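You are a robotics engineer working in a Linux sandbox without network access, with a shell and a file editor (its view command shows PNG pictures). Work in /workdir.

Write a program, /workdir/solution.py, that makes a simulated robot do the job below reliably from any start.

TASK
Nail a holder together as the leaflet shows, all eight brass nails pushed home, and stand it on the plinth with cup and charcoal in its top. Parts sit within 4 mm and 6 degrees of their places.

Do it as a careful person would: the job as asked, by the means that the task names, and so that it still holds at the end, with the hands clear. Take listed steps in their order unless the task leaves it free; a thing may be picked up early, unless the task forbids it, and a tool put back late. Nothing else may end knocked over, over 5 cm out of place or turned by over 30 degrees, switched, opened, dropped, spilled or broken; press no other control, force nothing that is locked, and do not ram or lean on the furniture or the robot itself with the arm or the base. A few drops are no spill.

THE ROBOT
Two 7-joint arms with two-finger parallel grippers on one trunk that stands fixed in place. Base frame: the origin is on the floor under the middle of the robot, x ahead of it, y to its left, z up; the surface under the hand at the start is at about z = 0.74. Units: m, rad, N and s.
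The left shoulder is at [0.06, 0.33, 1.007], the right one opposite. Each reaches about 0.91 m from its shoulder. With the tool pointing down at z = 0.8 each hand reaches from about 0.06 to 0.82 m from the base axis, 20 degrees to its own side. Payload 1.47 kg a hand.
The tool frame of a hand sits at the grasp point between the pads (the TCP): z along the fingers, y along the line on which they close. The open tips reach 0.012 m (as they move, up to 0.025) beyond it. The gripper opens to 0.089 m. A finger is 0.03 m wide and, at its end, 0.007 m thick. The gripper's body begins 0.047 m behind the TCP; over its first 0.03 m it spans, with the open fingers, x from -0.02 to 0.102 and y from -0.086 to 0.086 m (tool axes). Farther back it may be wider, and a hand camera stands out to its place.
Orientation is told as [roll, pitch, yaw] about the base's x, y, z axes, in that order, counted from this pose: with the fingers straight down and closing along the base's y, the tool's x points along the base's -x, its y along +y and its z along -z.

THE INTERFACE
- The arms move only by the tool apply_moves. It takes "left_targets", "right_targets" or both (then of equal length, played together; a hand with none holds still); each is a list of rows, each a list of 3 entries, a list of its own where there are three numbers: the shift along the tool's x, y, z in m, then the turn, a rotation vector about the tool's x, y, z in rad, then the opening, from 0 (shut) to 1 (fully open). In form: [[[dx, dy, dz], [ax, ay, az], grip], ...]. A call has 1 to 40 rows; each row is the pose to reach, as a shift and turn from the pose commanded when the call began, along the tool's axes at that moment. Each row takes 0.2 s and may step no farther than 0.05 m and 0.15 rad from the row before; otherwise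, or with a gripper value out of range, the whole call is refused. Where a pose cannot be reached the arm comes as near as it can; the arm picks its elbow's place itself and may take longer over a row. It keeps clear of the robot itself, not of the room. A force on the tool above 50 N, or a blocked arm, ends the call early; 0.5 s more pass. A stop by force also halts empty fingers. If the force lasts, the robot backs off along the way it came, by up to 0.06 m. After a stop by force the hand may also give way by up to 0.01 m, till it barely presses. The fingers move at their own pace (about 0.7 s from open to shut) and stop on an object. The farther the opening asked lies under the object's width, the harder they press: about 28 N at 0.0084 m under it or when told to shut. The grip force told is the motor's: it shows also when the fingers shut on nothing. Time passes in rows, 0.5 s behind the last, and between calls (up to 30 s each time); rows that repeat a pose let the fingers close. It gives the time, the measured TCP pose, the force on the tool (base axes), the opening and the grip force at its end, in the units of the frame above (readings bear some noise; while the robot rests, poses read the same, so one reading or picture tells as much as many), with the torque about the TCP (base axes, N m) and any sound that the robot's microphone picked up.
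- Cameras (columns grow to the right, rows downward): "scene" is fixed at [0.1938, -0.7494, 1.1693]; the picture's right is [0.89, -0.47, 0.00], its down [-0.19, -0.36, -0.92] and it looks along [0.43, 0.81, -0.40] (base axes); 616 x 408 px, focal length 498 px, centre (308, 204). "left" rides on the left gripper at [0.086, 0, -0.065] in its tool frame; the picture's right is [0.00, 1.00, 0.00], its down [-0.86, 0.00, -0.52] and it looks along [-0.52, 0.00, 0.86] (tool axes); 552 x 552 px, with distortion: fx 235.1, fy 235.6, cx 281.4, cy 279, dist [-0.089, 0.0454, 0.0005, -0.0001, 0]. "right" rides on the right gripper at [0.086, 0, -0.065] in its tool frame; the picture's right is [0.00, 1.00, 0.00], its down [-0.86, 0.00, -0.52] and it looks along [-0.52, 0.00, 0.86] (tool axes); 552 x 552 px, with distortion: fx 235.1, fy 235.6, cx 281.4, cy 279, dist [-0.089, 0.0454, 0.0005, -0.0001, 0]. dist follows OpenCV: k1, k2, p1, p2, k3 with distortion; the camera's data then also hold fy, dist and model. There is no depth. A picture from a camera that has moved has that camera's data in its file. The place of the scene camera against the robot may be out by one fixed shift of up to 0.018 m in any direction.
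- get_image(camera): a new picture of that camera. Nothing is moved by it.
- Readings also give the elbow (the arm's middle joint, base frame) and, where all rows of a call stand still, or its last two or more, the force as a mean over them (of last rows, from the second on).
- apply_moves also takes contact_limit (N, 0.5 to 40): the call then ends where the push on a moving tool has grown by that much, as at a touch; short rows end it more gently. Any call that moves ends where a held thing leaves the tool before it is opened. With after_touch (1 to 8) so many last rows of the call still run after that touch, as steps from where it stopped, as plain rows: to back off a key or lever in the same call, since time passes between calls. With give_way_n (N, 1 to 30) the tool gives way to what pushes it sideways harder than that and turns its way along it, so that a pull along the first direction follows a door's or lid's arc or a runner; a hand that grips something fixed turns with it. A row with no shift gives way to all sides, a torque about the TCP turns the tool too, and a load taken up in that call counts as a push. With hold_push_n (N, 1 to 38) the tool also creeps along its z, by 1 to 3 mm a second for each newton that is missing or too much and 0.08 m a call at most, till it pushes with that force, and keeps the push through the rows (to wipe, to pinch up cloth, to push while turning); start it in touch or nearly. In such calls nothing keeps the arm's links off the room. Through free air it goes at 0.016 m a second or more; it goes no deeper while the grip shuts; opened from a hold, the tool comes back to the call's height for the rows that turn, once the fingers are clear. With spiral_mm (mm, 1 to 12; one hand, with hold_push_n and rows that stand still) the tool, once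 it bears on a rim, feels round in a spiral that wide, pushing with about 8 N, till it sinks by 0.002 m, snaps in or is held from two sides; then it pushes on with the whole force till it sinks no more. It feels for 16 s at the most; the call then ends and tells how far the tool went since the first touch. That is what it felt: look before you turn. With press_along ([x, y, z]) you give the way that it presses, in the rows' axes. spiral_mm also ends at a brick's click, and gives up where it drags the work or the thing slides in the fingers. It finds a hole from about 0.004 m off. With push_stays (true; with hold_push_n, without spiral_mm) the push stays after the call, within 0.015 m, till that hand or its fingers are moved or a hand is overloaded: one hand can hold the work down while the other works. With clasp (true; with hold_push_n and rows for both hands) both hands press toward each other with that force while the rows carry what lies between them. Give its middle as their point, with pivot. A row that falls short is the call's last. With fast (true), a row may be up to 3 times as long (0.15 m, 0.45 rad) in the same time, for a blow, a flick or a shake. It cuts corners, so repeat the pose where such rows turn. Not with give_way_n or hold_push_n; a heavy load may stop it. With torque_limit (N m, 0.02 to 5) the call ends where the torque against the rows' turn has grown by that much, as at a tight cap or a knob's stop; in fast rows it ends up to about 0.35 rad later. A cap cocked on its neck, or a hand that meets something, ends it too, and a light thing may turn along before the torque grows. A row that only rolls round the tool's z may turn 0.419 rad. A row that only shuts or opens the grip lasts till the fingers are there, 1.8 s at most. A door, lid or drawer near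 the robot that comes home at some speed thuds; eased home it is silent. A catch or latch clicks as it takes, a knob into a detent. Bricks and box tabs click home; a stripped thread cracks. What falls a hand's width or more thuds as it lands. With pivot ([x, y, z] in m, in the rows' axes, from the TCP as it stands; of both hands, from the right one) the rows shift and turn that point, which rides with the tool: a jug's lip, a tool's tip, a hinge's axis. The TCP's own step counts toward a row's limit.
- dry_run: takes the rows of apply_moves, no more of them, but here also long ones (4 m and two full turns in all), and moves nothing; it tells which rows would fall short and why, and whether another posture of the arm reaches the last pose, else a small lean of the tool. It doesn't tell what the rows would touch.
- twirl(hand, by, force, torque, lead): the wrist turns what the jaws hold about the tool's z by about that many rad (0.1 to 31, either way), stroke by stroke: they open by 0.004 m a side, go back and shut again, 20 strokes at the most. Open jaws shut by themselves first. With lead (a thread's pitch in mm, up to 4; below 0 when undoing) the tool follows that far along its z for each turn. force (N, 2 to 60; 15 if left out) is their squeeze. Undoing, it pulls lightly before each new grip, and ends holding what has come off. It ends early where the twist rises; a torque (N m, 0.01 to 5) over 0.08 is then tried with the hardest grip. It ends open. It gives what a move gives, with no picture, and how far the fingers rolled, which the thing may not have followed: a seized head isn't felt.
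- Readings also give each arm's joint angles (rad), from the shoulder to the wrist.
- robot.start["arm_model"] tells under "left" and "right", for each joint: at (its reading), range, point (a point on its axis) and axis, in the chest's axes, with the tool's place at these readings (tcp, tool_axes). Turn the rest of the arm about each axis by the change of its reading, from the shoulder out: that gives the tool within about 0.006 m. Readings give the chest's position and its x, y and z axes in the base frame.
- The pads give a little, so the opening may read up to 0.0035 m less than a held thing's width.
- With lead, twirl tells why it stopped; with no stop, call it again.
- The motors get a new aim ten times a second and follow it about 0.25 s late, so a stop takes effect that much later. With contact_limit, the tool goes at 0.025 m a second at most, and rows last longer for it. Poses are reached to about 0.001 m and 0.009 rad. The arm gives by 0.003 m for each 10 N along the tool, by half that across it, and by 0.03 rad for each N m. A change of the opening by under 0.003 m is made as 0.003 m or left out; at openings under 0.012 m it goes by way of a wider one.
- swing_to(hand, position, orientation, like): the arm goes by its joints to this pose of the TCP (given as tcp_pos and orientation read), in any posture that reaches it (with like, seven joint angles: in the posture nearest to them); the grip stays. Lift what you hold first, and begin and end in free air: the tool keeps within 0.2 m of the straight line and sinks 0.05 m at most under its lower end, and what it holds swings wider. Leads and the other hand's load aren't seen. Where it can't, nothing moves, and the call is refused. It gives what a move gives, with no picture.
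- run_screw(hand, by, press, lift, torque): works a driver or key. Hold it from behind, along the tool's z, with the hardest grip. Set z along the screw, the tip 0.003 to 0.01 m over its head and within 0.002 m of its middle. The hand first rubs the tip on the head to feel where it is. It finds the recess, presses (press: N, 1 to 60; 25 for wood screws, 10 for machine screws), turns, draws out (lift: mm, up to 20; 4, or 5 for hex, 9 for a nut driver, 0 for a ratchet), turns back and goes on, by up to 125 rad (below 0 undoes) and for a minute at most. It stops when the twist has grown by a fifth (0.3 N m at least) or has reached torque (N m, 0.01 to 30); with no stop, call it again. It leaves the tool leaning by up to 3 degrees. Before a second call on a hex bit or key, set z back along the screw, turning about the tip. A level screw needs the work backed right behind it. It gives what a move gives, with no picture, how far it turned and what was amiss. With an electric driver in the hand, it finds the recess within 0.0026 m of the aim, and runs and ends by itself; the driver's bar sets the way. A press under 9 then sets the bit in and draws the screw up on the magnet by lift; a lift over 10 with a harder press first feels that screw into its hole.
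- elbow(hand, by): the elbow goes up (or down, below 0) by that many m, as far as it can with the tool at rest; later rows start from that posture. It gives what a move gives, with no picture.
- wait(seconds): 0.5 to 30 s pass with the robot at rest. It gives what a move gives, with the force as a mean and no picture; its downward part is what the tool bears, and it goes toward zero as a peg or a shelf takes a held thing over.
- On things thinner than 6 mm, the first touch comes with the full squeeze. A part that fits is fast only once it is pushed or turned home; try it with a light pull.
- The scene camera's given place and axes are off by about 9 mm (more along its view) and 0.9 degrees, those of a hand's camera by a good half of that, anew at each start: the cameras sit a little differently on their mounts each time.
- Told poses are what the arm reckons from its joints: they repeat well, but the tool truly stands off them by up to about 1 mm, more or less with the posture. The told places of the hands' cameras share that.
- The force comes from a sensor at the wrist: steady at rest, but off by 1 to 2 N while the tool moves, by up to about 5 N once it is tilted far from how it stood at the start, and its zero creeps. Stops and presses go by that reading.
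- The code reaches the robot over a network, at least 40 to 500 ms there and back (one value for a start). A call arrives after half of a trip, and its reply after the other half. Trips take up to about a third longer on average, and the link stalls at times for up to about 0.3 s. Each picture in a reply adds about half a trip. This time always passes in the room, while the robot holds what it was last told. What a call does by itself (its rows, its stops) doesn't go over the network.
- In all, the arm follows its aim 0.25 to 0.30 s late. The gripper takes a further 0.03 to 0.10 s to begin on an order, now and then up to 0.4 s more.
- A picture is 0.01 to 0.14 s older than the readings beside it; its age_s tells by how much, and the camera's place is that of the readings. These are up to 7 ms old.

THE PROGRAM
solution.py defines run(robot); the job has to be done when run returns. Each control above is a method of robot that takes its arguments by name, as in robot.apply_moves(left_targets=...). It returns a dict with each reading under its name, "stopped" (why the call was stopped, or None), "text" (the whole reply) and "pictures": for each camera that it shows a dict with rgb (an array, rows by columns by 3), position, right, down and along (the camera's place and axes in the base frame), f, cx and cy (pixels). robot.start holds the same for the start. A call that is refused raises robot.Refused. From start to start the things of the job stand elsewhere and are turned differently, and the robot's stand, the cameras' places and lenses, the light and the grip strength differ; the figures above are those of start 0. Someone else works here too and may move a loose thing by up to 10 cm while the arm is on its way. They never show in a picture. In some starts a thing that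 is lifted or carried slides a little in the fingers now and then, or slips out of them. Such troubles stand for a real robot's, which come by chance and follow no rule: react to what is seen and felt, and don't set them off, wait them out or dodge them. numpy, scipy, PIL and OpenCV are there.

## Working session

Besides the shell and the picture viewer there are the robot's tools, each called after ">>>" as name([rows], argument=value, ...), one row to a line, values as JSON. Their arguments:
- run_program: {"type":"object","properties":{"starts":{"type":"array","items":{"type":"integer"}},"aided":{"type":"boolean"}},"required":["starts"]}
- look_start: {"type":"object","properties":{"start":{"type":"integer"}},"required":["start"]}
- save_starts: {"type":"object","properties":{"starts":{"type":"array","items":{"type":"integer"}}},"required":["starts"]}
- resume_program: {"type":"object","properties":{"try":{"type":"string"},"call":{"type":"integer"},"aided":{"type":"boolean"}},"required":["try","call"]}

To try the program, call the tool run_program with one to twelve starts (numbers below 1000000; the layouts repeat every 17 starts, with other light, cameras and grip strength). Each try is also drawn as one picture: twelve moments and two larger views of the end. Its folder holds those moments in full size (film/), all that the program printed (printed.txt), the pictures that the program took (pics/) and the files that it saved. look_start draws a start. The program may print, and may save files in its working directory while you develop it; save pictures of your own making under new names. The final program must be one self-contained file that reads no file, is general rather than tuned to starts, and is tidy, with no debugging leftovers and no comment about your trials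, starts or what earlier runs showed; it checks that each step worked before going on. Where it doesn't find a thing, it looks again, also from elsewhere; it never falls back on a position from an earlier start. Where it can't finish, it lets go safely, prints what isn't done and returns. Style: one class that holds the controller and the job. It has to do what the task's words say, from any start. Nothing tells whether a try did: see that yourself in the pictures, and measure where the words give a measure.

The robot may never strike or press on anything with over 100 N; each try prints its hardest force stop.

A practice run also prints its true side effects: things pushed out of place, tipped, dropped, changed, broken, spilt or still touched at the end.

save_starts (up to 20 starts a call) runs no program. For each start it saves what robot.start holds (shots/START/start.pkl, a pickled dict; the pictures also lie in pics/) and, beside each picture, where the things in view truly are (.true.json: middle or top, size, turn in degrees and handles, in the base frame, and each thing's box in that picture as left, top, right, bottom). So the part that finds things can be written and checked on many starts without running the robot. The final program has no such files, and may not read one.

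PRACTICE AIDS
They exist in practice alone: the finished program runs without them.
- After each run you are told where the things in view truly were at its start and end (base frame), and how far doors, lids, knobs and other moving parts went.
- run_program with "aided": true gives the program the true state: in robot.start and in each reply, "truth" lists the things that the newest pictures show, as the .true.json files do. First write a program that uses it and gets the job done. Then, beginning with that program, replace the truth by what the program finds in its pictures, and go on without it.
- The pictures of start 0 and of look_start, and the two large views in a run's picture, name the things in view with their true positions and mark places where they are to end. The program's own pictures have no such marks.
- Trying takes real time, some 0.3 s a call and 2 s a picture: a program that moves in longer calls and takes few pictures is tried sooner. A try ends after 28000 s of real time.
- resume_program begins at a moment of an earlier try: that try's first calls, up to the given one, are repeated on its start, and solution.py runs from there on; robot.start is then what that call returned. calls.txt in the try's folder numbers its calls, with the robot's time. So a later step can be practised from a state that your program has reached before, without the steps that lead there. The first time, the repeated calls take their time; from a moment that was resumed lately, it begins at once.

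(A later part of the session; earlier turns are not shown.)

```bash
cd /workdir && cat src/e_ways.py src/f_job.py
```

```text
# Ways to hold the things. A grip has the tool's pose in the thing's frame, the width held with its play,
# the openings to come and to leave with, and how far above its place the fingers keep the thing.

def grips_at(frame, width, opening, leans=(0,), cost=0.0, strain=3.0, release=None, rise=0):
    """Grips whose finger tips go as deep as a frame's origin, along its z, and close along its y."""
    grips = []
    for lean, half_turn in itertools.product(np.array(leans) * DEG, (0, np.pi)):
        back = (11 * abs(np.sin(lean)) - 4 * (1 - np.cos(lean))) * MM
        tool = frame @ shift(z=-back) @ turn(y=lean) @ turn(z=half_turn) @ shift(z=-tip_reach(width * MM))
        grips.append(SimpleNamespace(tool=tool, width=width * MM, play=(0.6 + width / 16) * MM, rise=at_mm(z=rise),
                                     opening=min(opening * MM, WIDE_OPEN), release=min((release or opening) * MM, WIDE_OPEN),
                                     cost=cost + strain * abs(lean)))
    return grips


def both_ways(*angles):
    return [0] + [side * angle for angle in angles for side in (-1, 1)]


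def edge_grips(place, depth):
    """On the faces of a side panel, over its upper edge."""
    return [grip for x in (0, -20, -35) for grip in
            grips_at(place @ at_mm(x, 0, half_depth(x) - depth) @ DOWN, THICK, 24, both_ways(10, 20, 30), -x / 25)]


def face_panel_grips():
    return grips_at(at_mm(-24, 0, 1.2 - THICK / 2) @ DOWN, 2 * half_width(-9), 89, both_ways(5, 10), strain=12)


def body_grips(place):
    """Across the holder, from over a keyhole panel."""
    return grips_at(place @ at_mm(-26, 0, half_depth(-26) + THICK - 26) @ DOWN, 2 * half_width(-11), 89, both_ways(10, 20, 30))


def wall_grips():
    """On a wall of the holder, from its wide end."""
    walls = SIDE_PLACES + [side @ FACE_PLACE @ ON_EDGE for side in (np.eye(4), OVER)]
    return [grip for wall in walls for grip in grips_at(wall @ at_mm(40) @ turn(y=-90 * DEG), THICK, 22, both_ways(10, 20, 30))]


def cup_grips():
    return (grips_at(at_mm(z=33) @ DOWN, 71, 86, both_ways(8, 14, 20), 4, release=77, rise=9) +
            grips_at(at_mm(z=32) @ turn(z=90 * DEG) @ DOWN, 84, 89, both_ways(8, 16)))


def grips_round(spans, beyond):
    """From all sides on each (frame, width), closing along the frame's y, with the tips so many mm beyond its origin."""
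    return [grip for (frame, width), angle in itertools.product(spans, np.arange(16) * np.pi / 8)
            for grip in grips_at(frame @ turn(y=angle) @ at_mm(z=beyond), width, width + 13, cost=3 + 30 * abs(frame[0, 3]))]


def panel_grips(half, xs, place=np.eye(4)):
    """All round a panel that lies in the x-z plane of its place: on its faces, and across it at each x."""
    faces = [at_mm(x, 0, side * (half(x) - 10)) for x in (-50, -15, 15, 50) for side in (-1, 1)] + [at_mm(-55), at_mm(55)]
    return (grips_round([(place @ frame, THICK) for frame in faces], 8) +
            grips_round([(place @ at_mm(x) @ ON_EDGE, 2 * half(x + 12)) for x in xs], 2.6))


def tube_grips(depth):
    """All round the trough or the holder: across its width, and across its depth, which is so much more than a side panel's."""
    return grips_round([(at_mm(-26, 0, z), 2 * half_width(-13)) for z in (-18, 18)] +
                       [(at_mm(x, y, THICK - depth / 2) @ ON_EDGE, 2 * half_depth(x + 13) + depth) for x in (-25, 10) for y in (-32, 32)], 10)


def shank_grips():
    """On the shank of a nail that lies level, with the head standing out."""
    return [grip for roll in np.array(both_ways(5)) * DEG for grip in
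            grips_at(turn(z=roll) @ at_mm(3.7 - 11 * abs(roll), 0, 22.5) @ turn(y=90 * DEG), 2, 8, cost=8 * abs(roll))]


def head_grips():
    """On a nail's head from behind."""
    return [grip for lean in both_ways(8, 16, 24) for grip in
            grips_at(turn(z=90 * DEG) @ at_mm(z=4.5 + 11 * abs(np.sin(lean * DEG))), 9, 16, [lean], strain=6)]


def point_grips():
    """On a nail's shank from its point, with the leading corner of the fingers."""
    return [grip for lean in np.array(both_ways(20, 40)) * DEG for grip in
            grips_at(at_mm(z=12) @ DOWN @ turn(y=lean) @ at_mm(9 * np.sign(lean), 0, 3 - 2 * abs(lean)), 2, 14, cost=1)]


def rim_grips():
    """From above on the head of a lying nail, best with the leading corner of the fingers, which may close in any direction."""
    spots = [(lean, 11.5, lean / 20) for lean in (0, 6, 12, 20, 30)] + [(0, 13.5, 2), (-2.5, 13, 3), (-4, 8, 4), (0, 6, 1), (-5, 0, 3), (5, 0, 3)]
    grips = []
    for skew, (lean, aside, cost) in itertools.product(np.arange(-180, 180, 10) * DEG, spots):
        point = np.sin(skew) * min(20, (17.5 - aside) / max(np.cos(skew), 0.1))
        low, high = min(point, -4.7), max(point, 4.7)
        frame = turn(z=-90 * DEG) @ turn(x=skew) @ turn(y=(90 + lean) * DEG) @ at_mm(aside, (low + high) / 2, 3.2)
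        for grip in grips_at(frame, 9, high - low + 6, cost=2 + cost + 2 * abs(np.sin(skew)) + 6 * np.sin(skew) ** 6):
            grip.width, grip.play = 13 * MM, 10 * MM
            grips.append(grip)
    return grips


def kind_of(shape, rest=np.eye(4), period=360, flips=False, grips=(), more=(), first=(), between=()):
    """A kind of thing: how it rests, after how many degrees it looks the same, and whether it does so when turned over.

    It has its usual grips and more for when these won't do. Others only serve to pick it up or to pass it on.
    """
    twins = [turn(z=yaw * DEG) @ side for yaw in range(0, 180, period) for side in (np.eye(4), OVER)[:1 + flips]]
    return SimpleNamespace(shape=shape, rest=rest, yaws=np.arange(0, period, 4) * DEG, twins=twins, grips=grips,
                           last=[*grips, *more], between=between, all_grips=[*grips, *more, *between, *first])


KINDS = {
    "leaflet": kind_of(LEAFLET),
    "nail block": kind_of(NAIL_BLOCK, period=180),
    "plinth": kind_of(PLINTH, period=180),
    "cup": kind_of(CUP, period=180, grips=cup_grips(), more=grips_round([(at_mm(z=26), 70), (at_mm(z=14) @ turn(z=90 * DEG), 53)], 7)),
    "charcoal": kind_of(CHARCOAL, CHARCOAL_REST, 20, True, grips_at(at_mm(z=1) @ DOWN, 33, 44, both_ways(8, 14, 19), release=36),
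                        grips_round([(np.eye(4), 33), (at_mm(10) @ ON_EDGE, 16)], 3)),
    "side panel": kind_of(SIDE_PANEL, SIDE_REST, 360, True, edge_grips(np.eye(4), 19), panel_grips(half_depth, (-45, 0, 45))),
    "keyhole panel": kind_of(FACE_PANEL, FACE_REST, 360, True, face_panel_grips(), panel_grips(half_width, (-55, -18), ON_EDGE)),
    "nail": kind_of(NAIL, period=90, grips=head_grips() + shank_grips(), first=rim_grips(), between=point_grips()),
    "fallen nail": kind_of(NAIL, period=15, grips=head_grips(), first=rim_grips(), between=point_grips()),
    "trough": kind_of(TROUGH, grips=body_grips(np.eye(4)) + [g for place in SIDE_PLACES for g in edge_grips(place @ OVER, 25)],
                      more=tube_grips(THICK)),
    "holder": kind_of(HOLDER, grips=body_grips(np.eye(4)) + body_grips(OVER) + wall_grips(), more=tube_grips(2 * THICK)),
}

# How far a fit may move a pose along and about the base axes, or for a held thing the tool's axes.
LYING = [0.01, 0.01, 0.001, 0.002, 0.002, 0.1]
LOOSE = [0.01, 0.01, 0.01, 0.1, 0.1, 0.1]
PINCHED = [0.01, 0.001, 0.01, 0.005, 0.15, 0.02]
SPANNED = [0.01, 0.002, 0.01, 0.005, 0.15, 0.1]
SLIGHT = [0.003, 0.003, 0.003, 0.003, 0.003, 0.006]
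SEATED = [0.002, 0.002, 0.002, 0.02, 0.02, 0.02]

# The first looks over the table: hand, place from the jig's middle, distance and yaw.
SURVEY = [(RIGHT, -0.1, -0.33, 0.25, 0), (RIGHT, 0.11, -0.36, 0.25, 180), (RIGHT, 0, -0.3, 0.25, 90),
          (LEFT, -0.1, 0.02, 0.26, 0), (LEFT, 0, 0, 0.25, 90), (LEFT, -0.04, 0.04, 0.25, 180), (LEFT, 0, 0.05, 0.25, 270),
          (LEFT, -0.04, 0.3, 0.27, 270), (LEFT, -0.04, 0.33, 0.29, 180),
          (RIGHT, -0.04, -0.15, 0.25, 90), (RIGHT, -0.11, -0.08, 0.25, 180), (RIGHT, -0.11, -0.12, 0.25, 290)]


TRIES = 8
AIR = 25 * MM


class Trouble(Exception):
    """A step didn't work."""


def thing(name, shape, pose):
    return SimpleNamespace(name=name, shape=shape, pose=pose, size=norm(shape.corners).max(), lost=False,
                           kind=KINDS.get(name.rstrip(" 0123456789")))


def hand_at(pose, width):
    return thing("hand", whole_hand(int(round(width / MM))), pose)


def solids_of(items):
    return [planes for item in items for planes in solids_at(item.shape, item.pose)]


def gaps(points, items):
    """How far points are from the things, up to 0.15 m."""
    out = np.full(points.shape[:-1], 0.15)
    for item in items:
        near = norm(points - item.pose[:3, 3]) < item.size + 0.15
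        if near.any():
            out[near] = np.minimum(out[near], gap_to(carry(inverse(item.pose), points[near]), item.shape.solids))
    return out


def clearance(poses, width, items, load=None):
    """The room to spare between the things and a hand with its load, at each of the poses."""
    points, room = hand_probes(int(round(width / MM)))
    if load:
        outline = np.vstack([load.shape.corners, edge_samples(load.shape, 15 * MM).points])
        points, room = np.vstack([points, carry(load.pose, outline)]), np.r_[room, np.zeros(len(outline))]
    return (gaps(np.array([carry(pose, points) for pose in poses]), items) - room).min(1)


def can_pass(first, second):
    """Whether two hands can have these grips on a thing at the same time."""
    return clearance([second.tool], second.opening, [hand_at(first.tool, first.opening)])[0] > MM


def squeeze(room):
    """The cost of having little room."""
    return np.interp(room / MM, (-100, 0, 1.5, 5), (200, 7, 2, 0))


def apart(a, b):
    """The distance and the angle between two poses."""
    return norm(a[:3, 3] - b[:3, 3]), norm(rotvec(inverse(a) @ b))


def close(a, b, distance, angle):
    return np.less(apart(a, b), (distance, angle)).all()


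class Job:
    """The controller of the two arms, and the job that they do."""

    def __init__(self, robot):
        self.robot = robot
        self.readings = dict(robot.start)
        chest = shift(*self.readings["chest position"])
        chest[:3, :3] = Rotation.from_matrix(np.transpose(self.readings["chest axes"])).as_matrix()
        self.arm = {hand: arm_from(self.readings["arm_model"][hand], chest) for hand in OTHER}
        self.aim = {hand: self.measured(hand) for hand in OTHER}
        self.opening = {hand: WIDE_OPEN for hand in OTHER}
        self.mounts = {hand: [] for hand in OTHER}
        self.correction = {hand: None for hand in OTHER}
        self.load = {hand: None for hand in OTHER}
        self.things = {}
        self.nails_seen, self.nails_left = 0, 2 * len(HOLES)
        self.standing, self.snapped = None, False
        self.chance, self.variety = np.random.default_rng(0), 0
        self.note("table", box((-2000, 2000), (-2000, 2000), (-500, 0)), shift(z=TABLE_TOP))

    # Readings

    def measured(self, hand):
        pose = np.eye(4)
        pose[:3, :3] = Rotation.from_euler("xyz", self.readings[hand + "_orientation"]).as_matrix()
        return placed(pose @ DOWN, self.readings[hand + "_tcp_pos"])

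    def joints(self, hand):
        return np.array(self.readings[hand + "_joint angles"])

    def width(self, hand):
        return self.readings[hand + "_width"]

    def force(self, hand):
        return np.array(self.readings[hand + "_force"])

    # What is where

    def note(self, name, shape, pose):
        self.things[name] = thing(name, shape, pose)
        return self.things[name]

    def others(self, *names):
        return [item for name, item in self.things.items() if name not in names and not item.lost]

    def loose_nails(self):
        return [item for item in self.others() if item.shape is NAIL]

    def bulk(self, hand, pose=None):
        """A hand, its load and its arm as things, where they are or at another pose."""
        posture = self.joints(hand) if pose is None else self.plan(hand, [pose])[1]
        pose, load = self.aim[hand] if pose is None else pose, self.load[hand]
        items = [hand_at(pose, self.width(hand))] + ([thing(load.name, load.shape, pose @ load.pose)] if load else [])
        if posture is not None:
            _, (elbow,), (wrist,) = forward(self.arm[hand], posture)
            items += [thing("arm", LIMB, placed(turn_between([0, 0, 1], unit(elbow - end)), end)) for end in (wrist, self.arm[hand].point[0])]
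        return items

    def room(self, hand, poses, width=None):
        """The room round a hand and its load at each pose. The other arm counts as thicker than it is."""
        width, load = width or self.width(hand), self.load[hand]
        return np.minimum(clearance(poses, width, self.others(), load), clearance(poses, width, self.bulk(OTHER[hand]), load) - 15 * MM)

    # Planning

    def cheapest(self, options, judge=lambda option: 0):
        """Of (cost, option) pairs, the best option once the judge's cost is added. After trouble, chance has a say."""
        best, least = None, np.inf
        costs = np.array([cost for cost, _ in options]) + self.chance.uniform(0, self.variety, len(options))
        for i in np.argsort(costs):
            if costs[i] + 0.15 >= least:
                break
            cost = costs[i] + judge(options[i][1])
            if cost < least:
                best, least = options[i][1], cost
        return best

    def awkwardness(self, hand, postures):
        """A cost of postures: near joint limits, stretched, twisted, with a low elbow or with the arm near something."""
        arm = self.arm[hand]
        _, elbow, wrist = forward(arm, postures)
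        spare = np.minimum(postures - arm.range[:, 0], arm.range[:, 1] - postures)
        stretch = norm(wrist - arm.point[0])
        room = gaps(np.stack([elbow * part + wrist * (1 - part) for part in (0, 0.4, 1)], 1), self.others()).min(1)
        cost = (12 * (np.maximum(0.5 - spare, 0) ** 2).sum(1) + 0.3 * postures[:, 2] ** 2 + 0.25 * postures[:, 4] ** 2
                + 40 * np.maximum(stretch - longest(arm) + 0.03, 0) + 60 * np.maximum(0.37 - stretch, 0) ** 2
                + 1.5 * np.maximum(-postures[:, 5], 0) + 10 * np.maximum(arm.point[0, 2] + 0.08 - elbow[:, 2], 0))
        return np.where((spare.min(1) > 0.1) & (stretch < longest(arm) - 4 * MM) & (stretch > 0.19) & (room > 0.065), cost, np.inf)

    def plan(self, hand, poses, near=None, haste=0.03):
        """The cost of going through poses that lie close together, and the posture to begin with."""
        later, later_cost = None, None
        for pose in poses[::-1]:
            postures = postures_for(self.arm[hand], pose, 360)
            cost = self.awkwardness(hand, postures) if len(postures) else np.zeros(0)
            postures, cost = postures[cost < np.inf], cost[cost < np.inf] / len(poses)
            if not len(postures):
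                return np.inf, None
            if later is not None:
                jump = cdist(postures, later, "sqeuclidean")
                cost = cost + np.where(jump < 2.5, 0.5 * jump + later_cost, np.inf).min(1)
            later, later_cost = postures, cost
        later_cost = later_cost + haste * ((later - (self.joints(hand) if near is None else near)) ** 2).sum(1)
        return later_cost.min(), later[later_cost.argmin()]

    def swing_is_clear(self, hand, needed, start, end):
        parts = np.linspace(0, 1, 7 + int(8 * abs(end - start).max()))
        poses, elbows, wrists = forward(self.arm[hand], start + parts[:, None] * (end - start))
        path, forearm = poses[:, :3, 3], np.linspace(wrists, elbows, 4)
        return (cdist(path, np.linspace(path[0], path[-1])).min(1).max() < 0.19 and path[:, 2].min() > path[[0, -1], 2].min() - 0.045
                and gaps(forearm, self.others() + self.bulk(OTHER[hand])).min() > 0.06 and self.room(hand, poses).min() > needed)

    def stop_between(self, hand, start, goal, scatter):
        """A posture, chosen by chance, that has the hand over the straight way from one posture to another."""
        arm, part = self.arm[hand], self.chance.uniform(-0.25, 1.25, 1).clip(0, 1)
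        posture = start + part * (goal - start) + self.chance.normal(0, scatter, 7)
        first, last, pose = forward(arm, [start, goal, posture])[0]
        place = (first + part * (last - first))[:3, 3]
        offset = np.r_[unit(arm.point[0, :2] - place[:2]) * self.chance.normal(0.1, 0.2), self.chance.uniform(0, 0.6)] * (0.15 + scatter)
        found = self.plan(hand, [placed(pose, place + offset)], posture, 2)[1]
        return posture if found is None else found

    def hazard(self, hand, places):
        """What a way through places costs by the metre: with a load, more when it is high or not over the table."""
        beyond = self.things["jig"].pose[0, 3] + TABLE[0, 0] + 0.08 - places[..., 0] if self.load[hand] else 0 * places[..., 0]
        return 1 + 30 * beyond.clip(0) + 8 * bool(self.load[hand]) * (places[..., 2] - TABLE_TOP).clip(0)

    def route(self, hand, goal):
        """The postures by way of which an arm best gets to the goal, clear of everything."""
        arm, stops = self.arm[hand], np.array([self.joints(hand), goal])
        needed = min(AIR, *self.room(hand, forward(arm, stops)[0])) - 6 * MM
        clear = functools.lru_cache(None)(lambda i, j: self.swing_is_clear(hand, needed, stops[i], stops[j]))
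        if clear(0, 1) and (not self.load[hand] or norm(stops[1] - stops[0]) < 1.5):
            return []
        for scatter in (0.05, 0.25, 0.35, 0.45):
            more = np.array([self.stop_between(hand, *stops[:2], scatter) for _ in range(50)])
            poses = forward(arm, more)[0]
            stops = np.vstack([stops, more[(self.awkwardness(hand, more) < 12) & (self.room(hand, poses) > AIR) & (poses[:, 0, 3] > 0.25)]])
            swings = np.linspace(stops[:, None], stops[None], 5)
            places = forward(arm, swings.reshape(-1, 7))[0][:, :3, 3].reshape(swings.shape[:3] + (3,))
            costs = 0.1 + ((norm(np.diff(places, axis=0)) + 0.02 * norm(swings[1] - swings[0])) * self.hazard(hand, (places[1:] + places[:-1]) / 2)).sum(0)
            for _ in range(200):
                path, before = [1], dijkstra(costs, indices=0, return_predecessors=True)[1]
                while path[0]:
                    path.insert(0, before[path[0]])
                blocked = [leg for leg in zip(path, path[1:]) if not clear(*leg)]
                if not blocked:
                    return stops[path[1:-1]]
                costs[tuple(np.transpose(blocked))] += 1000
        raise Trouble(f"the {hand} arm finds no free way")

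    def clear_of(self, hand, pose, wanted=AIR, least=0.0, opening=None):
        """The nearest pose with the room wanted that a straight way joins to a pose. The fingers may have another opening on that way."""
        if not least and self.room(hand, [pose])[0] > wanted:
            return pose
        up, back, home = np.array([0, 0, 1]), -pose[:3, 2], unit(self.arm[hand].point[0] - pose[:3, 3])
        distances, options = np.arange(0, 0.2, 0.005), []
        for direction in (up, back) if least else (up, back, up + back, up + home, back + home, home, up + (0, SIDE[hand], 0)):
            poses = [shift(*unit(direction) * far) @ pose for far in distances]
            room = self.room(hand, poses)
            passage = self.room(hand, poses, opening) if opening else room
            loss = np.maximum.accumulate(np.minimum(np.maximum.accumulate(passage), 10 * MM) - passage).clip(0)
            cost = 20 * distances + (loss + (wanted + 3 * MM - room).clip(0) / 3 + (least - distances).clip(0)) / MM + 0.7 * bool(options)
            options.append((cost.min(), poses[cost.argmin()]))
        return min(options, key=lambda option: option[0] + 9 * (self.plan(hand, [option[1], pose])[0] == np.inf))[1]

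    # Moving

    def swing(self, hand, pose, posture, splits=3):
        """Goes to a pose by the joints. A way that the robot refuses is gone in parts, the shortest ones by feel."""
        angles = Rotation.from_matrix((pose @ DOWN)[:3, :3]).as_euler("xyz")
        try:
            self.readings.update(self.robot.swing_to(hand=hand, position=pose[:3, 3].tolist(),
                                                     orientation=angles.tolist(), like=posture.tolist()))
        except self.robot.Refused:
            self.log("refused", splits, pose @ DOWN, posture)  #dev
            middle = (self.joints(hand) + posture) / 2
            if splits:
                self.swing(hand, forward(self.arm[hand], middle)[0][0], middle, splits - 1)
                self.swing(hand, pose, posture, splits - 1)
            else:
                self.move(hand, pose, contact_limit=8)
        self.aim[hand] = pose
        self.trace("swing", hand)  #dev
        if self.readings["stopped"] or not close(self.measured(hand), pose, 5 * MM, 0.05):
            self.readings.update(self.robot.wait(seconds=1))
            self.aim[hand] = self.measured(hand)
            self.trace("wait", hand)  #dev
            self.check_holds()
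            raise Trouble(f"the {hand} arm was stopped on its way")
        self.check_holds()

    def withdraw(self, hand):
        pose = self.clear_of(hand, self.aim[hand])
        if pose is not self.aim[hand]:
            self.move(hand, pose, **{"contact_limit": 15} if self.room(hand, [self.aim[hand]])[0] < 5 * MM else {})

    def travel(self, hand, pose, *onward):
        """Takes a hand through free air to a pose, in a posture that also suits the poses onward."""
        if close(self.aim[hand], pose, 0.04, 0.5):
            room = self.room(hand, np.linspace(self.aim[hand], pose, 9))
            if room.min() > room[[0, -1]].min() - MM:
                self.move(hand, pose)
                return
        self.withdraw(hand)
        gate = self.clear_of(hand, pose)
        cost, posture = self.plan(hand, [gate, pose, *onward])
        if cost == np.inf:
            raise Trouble(f"a pose is out of the {hand} arm's reach")
        for stop in self.route(hand, posture):
            self.swing(hand, forward(self.arm[hand], stop)[0][0], stop)
        self.swing(hand, gate, posture)
        if gate is not pose:
            self.move(hand, pose)

    def move(self, hand, pose, creep=0.0, step=1.2 * MM, **options):
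        """Moves a hand straight to a pose, the last stretch in short steps. Tells whether nothing stopped it."""
        start = self.aim[hand]
        change = inverse(start) @ pose
        way, angle = change[:3, 3], rotvec(change)
        slow = min(1.0, creep / max(norm(way), 1e-6))
        brisk = int(np.ceil((1 - slow) * max(norm(angle) / 0.1, norm(way) / 0.02, 0.5)))
        parts = np.r_[np.linspace(0, 1 - slow, brisk + 1)[1:],
                      np.linspace(1 - slow, 1, min(int(np.ceil(slow * max(norm(way) / step, norm(angle) / 0.03, 0.5))), 40 - brisk) + 1)[1:]]
        rows = [[(way * part).tolist(), (angle * part).tolist(), self.opening[hand] / WIDE_OPEN] for part in parts]
        self.readings.update(self.robot.apply_moves(**{hand + "_targets": rows}, **options))
        self.aim[hand] = pose
        self.snapped |= "snap" in self.readings["text"]
        self.trace("move", hand)  #dev
        arrived = not self.readings["stopped"] and close(self.measured(hand), pose, 15 * MM, 0.1)
        if not arrived:
            got = np.clip((inverse(start) @ self.measured(hand))[:3, 3] @ way / max(way @ way, 1e-12), 0, 1)
            on_line = start @ nudge(got * np.r_[way, angle])
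            self.aim[hand] = on_line if close(on_line, self.measured(hand), 3 * MM, 0.03) else self.measured(hand)
        self.check_holds()
        return arrived

    def set_fingers(self, hand, width):
        width = float(np.clip(width, 0, WIDE_OPEN))
        if width != self.opening[hand]:
            self.opening[hand] = width
            self.move(hand, self.aim[hand])
        return self.width(hand)

    def check_holds(self):
        for hand, load in self.load.items():
            if load and self.width(hand) < self.opening[hand] + MM:
                self.load[hand] = None
                if not self.load[OTHER[hand]]:
                    self.note(load.name, load.shape, self.aim[hand] @ load.pose).lost = True
                raise Trouble(f"the {load.name} slipped out of the {hand} hand")

    # Seeing

    def picture(self, hand):
        picture = self.robot.get_image(camera=hand)["pictures"][hand]
        self.mounts[hand].append(inverse(self.measured(hand)) @ told_camera(picture))
        mount = np.mean(self.mounts[hand], 0)
        mount[:3, :3] = Rotation.from_matrix(mount[:3, :3]).as_matrix()
        known = self.correction[hand] is not None
        view = make_view(picture, mount, self.correction[hand] if known else np.eye(4), self.width(hand), (2.5 if known else 8) * MM)
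        view.partner = solids_of([hand_at(self.measured(OTHER[hand]), self.width(OTHER[hand]))])
        self.keep(hand, picture, view)  #dev
        return view

    def look(self, hand, point, distance, yaw):
        """Takes a picture of a point from above, with the hand turned as near to the yaw as it can be."""
        def fault(pose):
            ray = point - carry(pose, EYE)
            return 15 * abs(norm(ray) - distance) + norm((unit(ray) + (0, 0, 1)) * (1.4, 1.4, 5)) ** 2 + 12 * (1 - unit(ray) @ pose[:3, :3] @ SIGHT)

        def judge(pose):
            if self.room(hand, [pose])[0] < 12 * MM:
                return np.inf
            return self.plan(hand, [pose])[0] + 3 * hidden(carry(pose, EYE), point + AROUND, screens).mean()

        screens = [planes for planes in solids_of(self.others()) if gap_to(point[None], [planes])[0] > 6 * MM]
        (x, y), options = unit(point[:2] - self.arm[hand].point[0, :2]), []
        for angle, lean, farther in itertools.product(np.arange(-180, 180, 30) * DEG, np.arange(0, 61, 12) * DEG, (0, 0.025, 0.05, 0.09, 0.16)):
            pose = turn(y * lean, -x * lean) @ turn(z=yaw + angle) @ DOWN
            pose = placed(pose, point - pose[:3, :3] @ (SIGHT * (distance + farther) + EYE))
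            options.append((0.5 * lean + abs(angle) + fault(pose), pose))
        pose = self.cheapest(options, judge)
        if pose is None:
            raise Trouble(f"the {hand} hand can't look there")
        self.travel(hand, pose)
        return self.picture(hand)

    def make_way(self, hand, work):
        """Takes a hand to its own side of where its partner is going to work, unless it is there."""
        def in_the_way(pose, bulk):
            room = min(clearance([pose], self.width(hand), avoid, self.load[hand])[0], clearance(partner_poses, WIDE_OPEN, bulk).min())
            return room < 0.08 or SIDE[hand] * (pose[1, 3] - work[1, 3]) < 0.05

        def judge(pose):
            free = self.room(hand, [pose])[0] > AIR and not in_the_way(pose, self.bulk(hand, pose))
            return self.plan(hand, [pose], haste=0.2)[0] if free else np.inf

        partner_poses = work, shift(z=0.08) @ work
        avoid = [item for pose in partner_poses for item in self.bulk(OTHER[hand], pose)]
        if in_the_way(self.aim[hand], self.bulk(hand)):
            places = (0.42, 0.17, 0.22), (0.42, 0.3, 0.22), (0.4, 0.45, 0.25), (0.33, 0.58, 0.27), (0.25, 0.72, 0.36)
            pose = self.cheapest([(4 * y, shift(x, SIDE[hand] * y, TABLE_TOP + z) @ turn(z=yaw * DEG) @ DOWN)
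                                  for yaw in range(0, 360, 45) for x, y, z in places], judge)
            if pose is not None:
                self.travel(hand, pose)
```

```bash
cd /workdir && cat src/g_find.py src/h_handle.py
```

```text
    # Finding

    def find_jig(self):
        view = self.picture(LEFT)
        for point in ((0.55, 0.1), (0.65, 0.25), (0.45, -0.05), None):
            guess = search([view], JIG, shift(z=TABLE_TOP), (0.3, -0.3), (0.9, 0.45), np.arange(-30, 31, 2) * DEG, 1, 4 * MM)[0][1]
            if jig_in(view, guess, 0.02, np.arange(-2, 3) * DEG)[1] > 0.45:
                return guess
            if point:
                view = self.look(LEFT, np.r_[point, TABLE_TOP], 0.42, 0)
        raise Trouble("the jig isn't to be seen")

    def survey(self):
        """Looks the table over, calibrates both cameras on the jig and finds the things."""
        jig = self.find_jig()
        self.note("jig", JIG, jig)
        self.note("borders", BORDERS, jig)
        self.note("unseen", union(box((-300, 400), (-600, 600), (0, 90)), moved(LEAFLET, shift(0.1))), jig)
        views = {LEFT: [], RIGHT: []}
        for hand, x, y, distance, yaw in SURVEY:
            views[hand].append(self.look(hand, carry(jig, [x, y, 0.02]), distance, yaw * DEG + 0.4 * self.variety))
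        jigs = []
        for hand in (RIGHT, LEFT):
            nearest = sorted(views[hand], key=lambda view: norm(view.camera[:2, 3] - jig[:2, 3]))[:4]
            jig, agreement, self.correction[hand] = calibrated(nearest, jig)
            jigs.append(jig)
            self.log("calibrated", hand, agreement, jig, self.correction[hand])  #dev
            if agreement < 0.5:
                raise Trouble(f"the {hand} camera can't be calibrated on the jig")
            for view in views[hand]:
                view.camera = view.told @ self.correction[hand]
                view.free = free_of_hand(view, 2.5 * MM)
        del self.things["unseen"]
        jig = shift(*np.mean(jigs, 0)[:3, 3]) @ turn(z=heading(np.mean(jigs, 0)))
        self.note("jig", JIG, jig)
        self.note("borders", BORDERS, jig)
        views = views[LEFT] + views[RIGHT]
        foot = search(views, LEAFLET, shift(z=TABLE_TOP), carry(jig, [0.05, -0.2, 0]), carry(jig, [0.25, 0.2, 0]),
                      heading(jig) + np.arange(-10, 11, 2) * DEG, 1, 5 * MM)[0][1]
        self.note("leaflet", LEAFLET, fit_pose(views, LEAFLET, foot, LYING, solids_at(JIG, jig))[0])
        for name in ("keyhole panel 1", "keyhole panel 2", "side panel 1", "side panel 2", "plinth", "nail block", "cup", "charcoal"):
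            self.locate(name, views, *(jig[:2, 3] + TABLE))
        for name, (shape, panel) in STANDS.items():
            first, second = self.things[panel + " 1"].pose, self.things[panel + " 2"].pose
            self.note(name, shape, shift(*(first[:2, 3] + second[:2, 3]) / 2, TABLE_TOP) @ turn(z=heading(first)))
        self.locate_nails(views, *(jig[:2, 3] + TABLE))

    def locate(self, name, views, low, high):
        """Searches the views for a thing that rests in its usual way between two corners."""
        kind, others, best = KINDS[name.rstrip(" 12")], self.others(name, *STANDS), 0.2
        for score, pose in search(views, kind.shape, shift(z=TABLE_TOP) @ kind.rest, low, high, kind.yaws, 10):
            if score * 0.95 > best:
                pose, agreement, _ = fit_pose(views, kind.shape, pose, LYING, solids_of(others), (4, 2, 1.5))
                core = carry(pose, 0.7 * kind.shape.corners + 0.3 * kind.shape.corners.mean(0))
                if score * agreement > best and gaps(core, others).min() > 0:
                    best = score * agreement
                    self.note(name, kind.shape, pose)
        self.log("located", name, best, self.things[name].pose if best > 0.2 else None)  #dev
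        if best <= 0.2:
            raise Trouble(f"the {name} isn't to be seen")

    def new_brass(self, views, low, high):
        """Where the views show brass between two corners that is neither a known nail nor in a nail hole."""
        jig, items = self.things["jig"].pose, [item for item in self.others("table") if item.shape is not NAIL]
        holes = np.vstack([carry(jig @ bay @ FACE_PLACE, HOLES) for bay in (BAY_A, BAY_B)])
        for plainness, spot in brass_spots(views, solids_of(items), low, high):
            if gaps(spot[None], self.loose_nails())[0] > 3 * MM and norm(holes - spot).min() > 8 * MM:
                yield plainness, spot, solids_of(items)

    def note_nail(self, kind, pose):
        self.nails_seen += 1
        return self.note(f"{kind} {self.nails_seen}", NAIL, pose)

    def locate_nails(self, views, low, high):
        for plainness, spot, solids in self.new_brass(views, low, high):
            if len(self.loose_nails()) < self.nails_left and plainness > 0.09:
                pose, like = resting_nail(views, spot, solids, LYING_NAILS)
                self.log("nail", plainness, like, pose)  #dev
                if like * plainness > 0.085:
                    self.note_nail("nail", pose)

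    def looks_at(self, points, distance=0.25):
        """Views of as many of the points as a free hand can look at."""
        views = []
        for point in points:
            hand = min(OTHER, key=lambda hand: norm(point - self.arm[hand].point[0]) + bool(self.load[hand]))
            with contextlib.suppress(Trouble):
                self.make_way(OTHER[hand], shift(*point) @ shift(z=distance - 0.07) @ DOWN)
                self.set_fingers(hand, WIDE_OPEN)
                views.append(self.look(hand, point, distance, self.chance.uniform(0.5, 1.5) * np.pi))
        if not views:
            raise Trouble("no hand can look there")
        return views

    def lookouts(self, place=None):
        """Views with the corners of the area that they cover: first round a place, if given, then of the whole table."""
        jig = self.things["jig"].pose
        if place is not None:
            middle = np.clip(place[:2], *(jig[:2, 3] + TABLE * 0.8))
            points = at_height(middle + np.array(circle(0.085, 5)) + self.chance.normal(0, 0.01, (5, 2)), TABLE_TOP + 0.02)
            yield self.looks_at(points), middle - 0.2, middle + 0.2
        points = carry(jig, [(x, y, 0.02) for y in np.linspace(-0.42, 0.38, 7) for x in (-0.15, 0, 0.17) if x <= 0 or abs(y) > 0.25])
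        yield self.looks_at(points + self.chance.normal(0, 0.01, points.shape)), *(jig[:2, 3] + TABLE * 1.05)

    def find_nail(self, place=None):
        """Looks for one more nail, with a close look at everything that might be one."""
        for views, low, high in self.lookouts(place):
            for plainness, spot, solids in itertools.islice(self.new_brass(views, low, high), 3 + self.variety):
                near = self.looks_at(spot + 2.5 * AROUND[::2], 0.16)
                pose, like = max((resting_nail(near, spot, solids, rests) for rests in (LYING_NAILS, UPRIGHT_NAILS)), key=lambda fit: fit[1])
                self.log("fallen nail", plainness, spot / MM, like, pose)  #dev
                if like > 0.6:
                    return self.note_nail("fallen nail", pose)
        raise Trouble("a nail isn't to be seen")

    def find_again(self, item):
        """Looks for a thing that has been moved or has fallen, and gives it as it now lies."""
        if item.shape is NAIL:
            del self.things[item.name]
            return self.find_nail(item.pose[:3, 3])
        item.lost, others = True, self.others(item.name)
        for views, low, high in self.lookouts(item.pose[:3, 3]):
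            resting = [pose for _, pose in search(views, item.shape, shift(z=TABLE_TOP) @ item.kind.rest, low, high, item.kind.yaws, 6)]
            fits = [weighed_fit(views, item.shape, pose, LYING, others, 1.05) for pose in [item.pose] + resting]
            fits += [weighed_fit(views, item.shape, pose, LOOSE, others, 1)
                     for pose in [item.pose] + search_fallen(views, item.shape, others, low, high, self.chance)]
            pose, merit = max(fits, key=lambda fit: fit[1])
            self.log("found", item.name, merit, pose, np.array([fit[1] for fit in fits]).round(2))  #dev
            if merit > 0.55 - 0.02 * self.variety:
                return self.note(item.name, item.shape, pose)
        raise Trouble(f"the {item.name} isn't to be seen")

    # Choosing hands and grips

    def ways(self, item, poses, grips, putting=False, hands=(LEFT, RIGHT)):
        """The ways in which a hand can hold a thing at any of the (cost, pose) pairs, the best first."""
        ways, others = [], self.others(item.name, "table")
        for grip in sorted(grips, key=lambda grip: grip.cost):
            if sum(way.cost < grip.cost for way in ways) > 60 and not putting:
                break
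            rise, opening = (grip.rise, grip.release) if putting else (np.eye(4), grip.opening)
            tools = np.array([rise @ pose @ grip.tool for _, pose in poses])
            possible = clearance(tools, opening, [self.things["table"]]) > -MM
            if not possible.any() or clearance([grip.tool], opening, [thing("", item.shape, np.eye(4))])[0] < -MM:
                continue
            for (cost, pose), tool, room in zip(itertools.compress(poses, possible), tools[possible], clearance(tools[possible], opening, others)):
                for hand in hands if room > 0 else ():
                    crossing = 7 * max(-SIDE[hand] * tool[1, 3] - 0.05, 0) + 30 * max(0.36 - norm(tool[:2, 3] - self.arm[OTHER[hand]].point[0, :2]), 0)
                    effort = self.plan(hand, [shift(z=0.07) @ tool, tool], haste=0.1 * (self.load[hand] is item))[0]
                    if effort < np.inf:
                        ways.append(SimpleNamespace(cost=cost + grip.cost + squeeze(room) + crossing + effort, hand=hand, grip=grip, pose=pose))
        return sorted(ways, key=lambda way: way.cost)

    def picks(self, item, grips):
        """The ways to pick a thing up, or the way in which it is held."""
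        holds = [SimpleNamespace(cost=0, hand=hand, grip=item.grip) for hand in OTHER if self.load[hand] is item]
        return holds or self.ways(item, [(0, item.pose @ twin) for twin in item.kind.twins], grips)

    def choose(self, item, targets):
        """The best ways to hold a thing one after the other, from picking it up to having it at a target."""
        for first, between, last in ((item.kind.grips, [], item.kind.grips), (item.kind.all_grips, item.kind.between, item.kind.last)):
            chains = [[pick] for pick in self.picks(item, first)]
            chains += [[pick, SimpleNamespace(cost=grip.cost, hand=OTHER[pick.hand], grip=grip)]
                       for pick, in chains for grip in between if can_pass(pick.grip, grip)]
            puts = {(put.hand, id(put.grip)): put for put in self.ways(item, targets, last if chains else [], True)[::-1]}
            chains = [chain + [put] for chain in chains for put in puts.values() if put.hand != chain[-1].hand or put.grip is chain[-1].grip]
            best = self.cheapest([(sum(way.cost for way in chain) + 4 * sum(a.hand != b.hand for a, b in zip(chain, chain[1:])), chain) for chain in chains],
                                 lambda chain: 0 if chain[-2].hand == chain[-1].hand or can_pass(chain[-2].grip, chain[-1].grip) else np.inf)
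            if best:
                return best
        return None

    def best_target(self, hand, targets):
        """The one of the (cost, pose) targets that a hand can best bring its load to."""
        load = self.load[hand]
        ways = self.ways(load, targets, [load.grip], True, [hand])
        if not ways:
            raise Trouble(f"there is no room to put the {load.name}")
        return self.cheapest([(way.cost, way.pose) for way in ways])

    def open_spots(self, item, count):
        """(Cost, point) pairs on the table that are easy to reach, with room for a thing and away from the edge."""
        jig = self.things["jig"].pose
        grid = ground_grid(TABLE[0] + 0.05, TABLE[1] - 0.05, 0.01).reshape(-1, 2)
        points = carry(jig, at_height(grid, 0.005))
        room = gaps(points, self.others(item.name, "table")) - min(item.size, 0.06)
        costs = (15 * norm(points[:, :2] - HANDY) + 150 * (0.04 - room).clip(0) + 30 * (TABLE[0, 0] + 0.11 - grid[:, 0]).clip(0)
                 + np.where(room > 0.015, 0, np.inf))
        spots = []
        while len(spots) < count and costs.min() < np.inf:
            spots.append((costs.min(), at_height(points[costs.argmin(), :2], TABLE_TOP)))
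            costs[norm(points - spots[-1][1]) < 0.07] = np.inf
        return spots

    def meeting(self, giver, grip, first):
        """Where a hand best holds out its load for its partner to come by way of a first pose and take it with a grip."""
        taker, load = OTHER[giver], self.load[giver]
        relative = load.pose @ grip.tool
        upright = turn_between(unit(relative[:3, 2] - [0, 0, 1]) * SIDE[giver], [0, 1, 0]) @ shift(*-carry(relative, [0, 0, 0.02]))
        spots = self.open_spots(load, 5)
        spots += [(spots[0][0] + 8, (self.things["jig"].pose[0, 3] + x, 0, TABLE_TOP)) for x in (-0.14, -0.05)]
        options = []
        for (cost, spot), z, yaw, roll, pitch in itertools.product(spots, (0.06, 0.1, 0.15, 0.21, 0.28), both_ways(25), both_ways(25), range(0, 360, 30)):
            pose = shift(*spot) @ shift(z=z) @ turn(z=yaw * DEG) @ turn(x=roll * DEG) @ turn(y=pitch * DEG) @ upright
            pointing = pose[:3, 2] + (pose @ relative)[:3, 2]
            options.append((cost / 2 + 12 * z + (abs(yaw) + abs(roll)) / 80 + norm(pointing) - pointing @ [0.4, 0, -0.9], pose))

        def judge(pose):
            taking = [pose @ load.pose @ first, pose @ relative]
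            if clearance([pose], load.width, self.others(), load)[0] < 0.03 or clearance(taking, grip.opening, self.others()).min() < 0.03:
                return np.inf
            cost = self.plan(giver, [pose, pose @ shift(z=-0.07)], haste=0.04)[0]
            return cost + self.plan(taker, taking, haste=0.01)[0] - 1.5 if cost < np.inf else cost

        pose = self.cheapest(options, judge)
        if pose is None:
            raise Trouble(f"the hands can't meet to pass the {load.name}")
        return pose

    def best_push(self, item):
        """The hand, its pose from the thing's middle and the way with which shut finger tips best push a thing toward the open."""
        def stroke(numbers):
            roll, lean, yaw, bearing, aside, back, far = numbers
            tool = turn(roll, lean) @ turn(z=yaw) @ DOWN
            tips = carry(tool, hand_probes(0)[0])
            lowest = np.r_[np.average(tips[:, :2], 0, np.exp(-tips[:, 2] / (4 * MM))), tips[:, 2].min() - body[:, 2].min()]
            start, end = carry(turn(z=bearing), [(-back, aside, 0), (far - back, aside, 0)])
            return shift(*start - lowest) @ tool, end - start

        def fault(numbers):
            tool, way = stroke(numbers)
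            tools = [shift(*middle + part * way + (0, 0, 2 * MM)) @ tool for part in (0, 0.35, 0.7, 1)]
            touch = gaps(body - np.linspace(0, way, 20)[:, None], [hand_at(shift(z=-2 * MM) @ tool, 0)]).min(1)
            shove = way * np.maximum.accumulate(touch < 0).mean()
            free = gaps(middle + body * (1, 1, 0.3) + np.linspace(0, shove, 4)[1:, None], others).min(1)
            beyond = min(max(overreach(arm, tool) for tool in tools[::3]) for arm in self.arm.values()) + 0.02
            return (squeeze(min(clearance(tools, 0, others).min(), 2 * touch[0])) + 500 * max(beyond, 0) + 4 * norm(numbers[:2])
                    + 6 * abs(numbers[4]) / item.size + 300 * max(0.035 - norm(shove), 0) + 20 * (not shove.any())
                    + 300 * (0.03 - free).clip(0).mean() + (-free).clip(0).sum() / MM + 100 * (norm((middle + shove)[:2] - HANDY) - norm(middle[:2] - HANDY)))

        def judge(option):
            hand, tool, way = option
            tools = [shift(*middle + part * way + (0, 0, 2 * MM)) @ tool for part in np.linspace(0, 1, 9)]
            return self.plan(hand, [shift(z=0.07) @ tools[0], *tools[::8]])[0] if clearance(tools, 0, others).min() > 0 else np.inf

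        middle, others, options = item.pose[:3, 3], self.others(item.name, "table"), []
        body = carry(item.pose, np.vstack([item.shape.corners, edge_samples(item.shape, item.size / 5).points])) - middle
        for bearing in np.arange(8) * np.pi / 4:
            bounds = [(-0.7, 0.7), (-0.7, 0.7), (-4, 4), (bearing, bearing + 0.8), (-item.size, item.size), (0, item.size + 0.02), (0.01, 0.06)]
            best = differential_evolution(fault, bounds, maxiter=30, popsize=5, rng=self.chance, polish=False)
            options += [(best.fun, (hand, *stroke(best.x))) for hand in OTHER]
            self.log("push?", best.fun, stroke(best.x)[0] @ DOWN, stroke(best.x)[1] / MM, best.x[4])  #dev
        best = self.cheapest(options, judge)
        if not best:
            raise Trouble(f"there is no way to shift the {item.name}")
        return best
```

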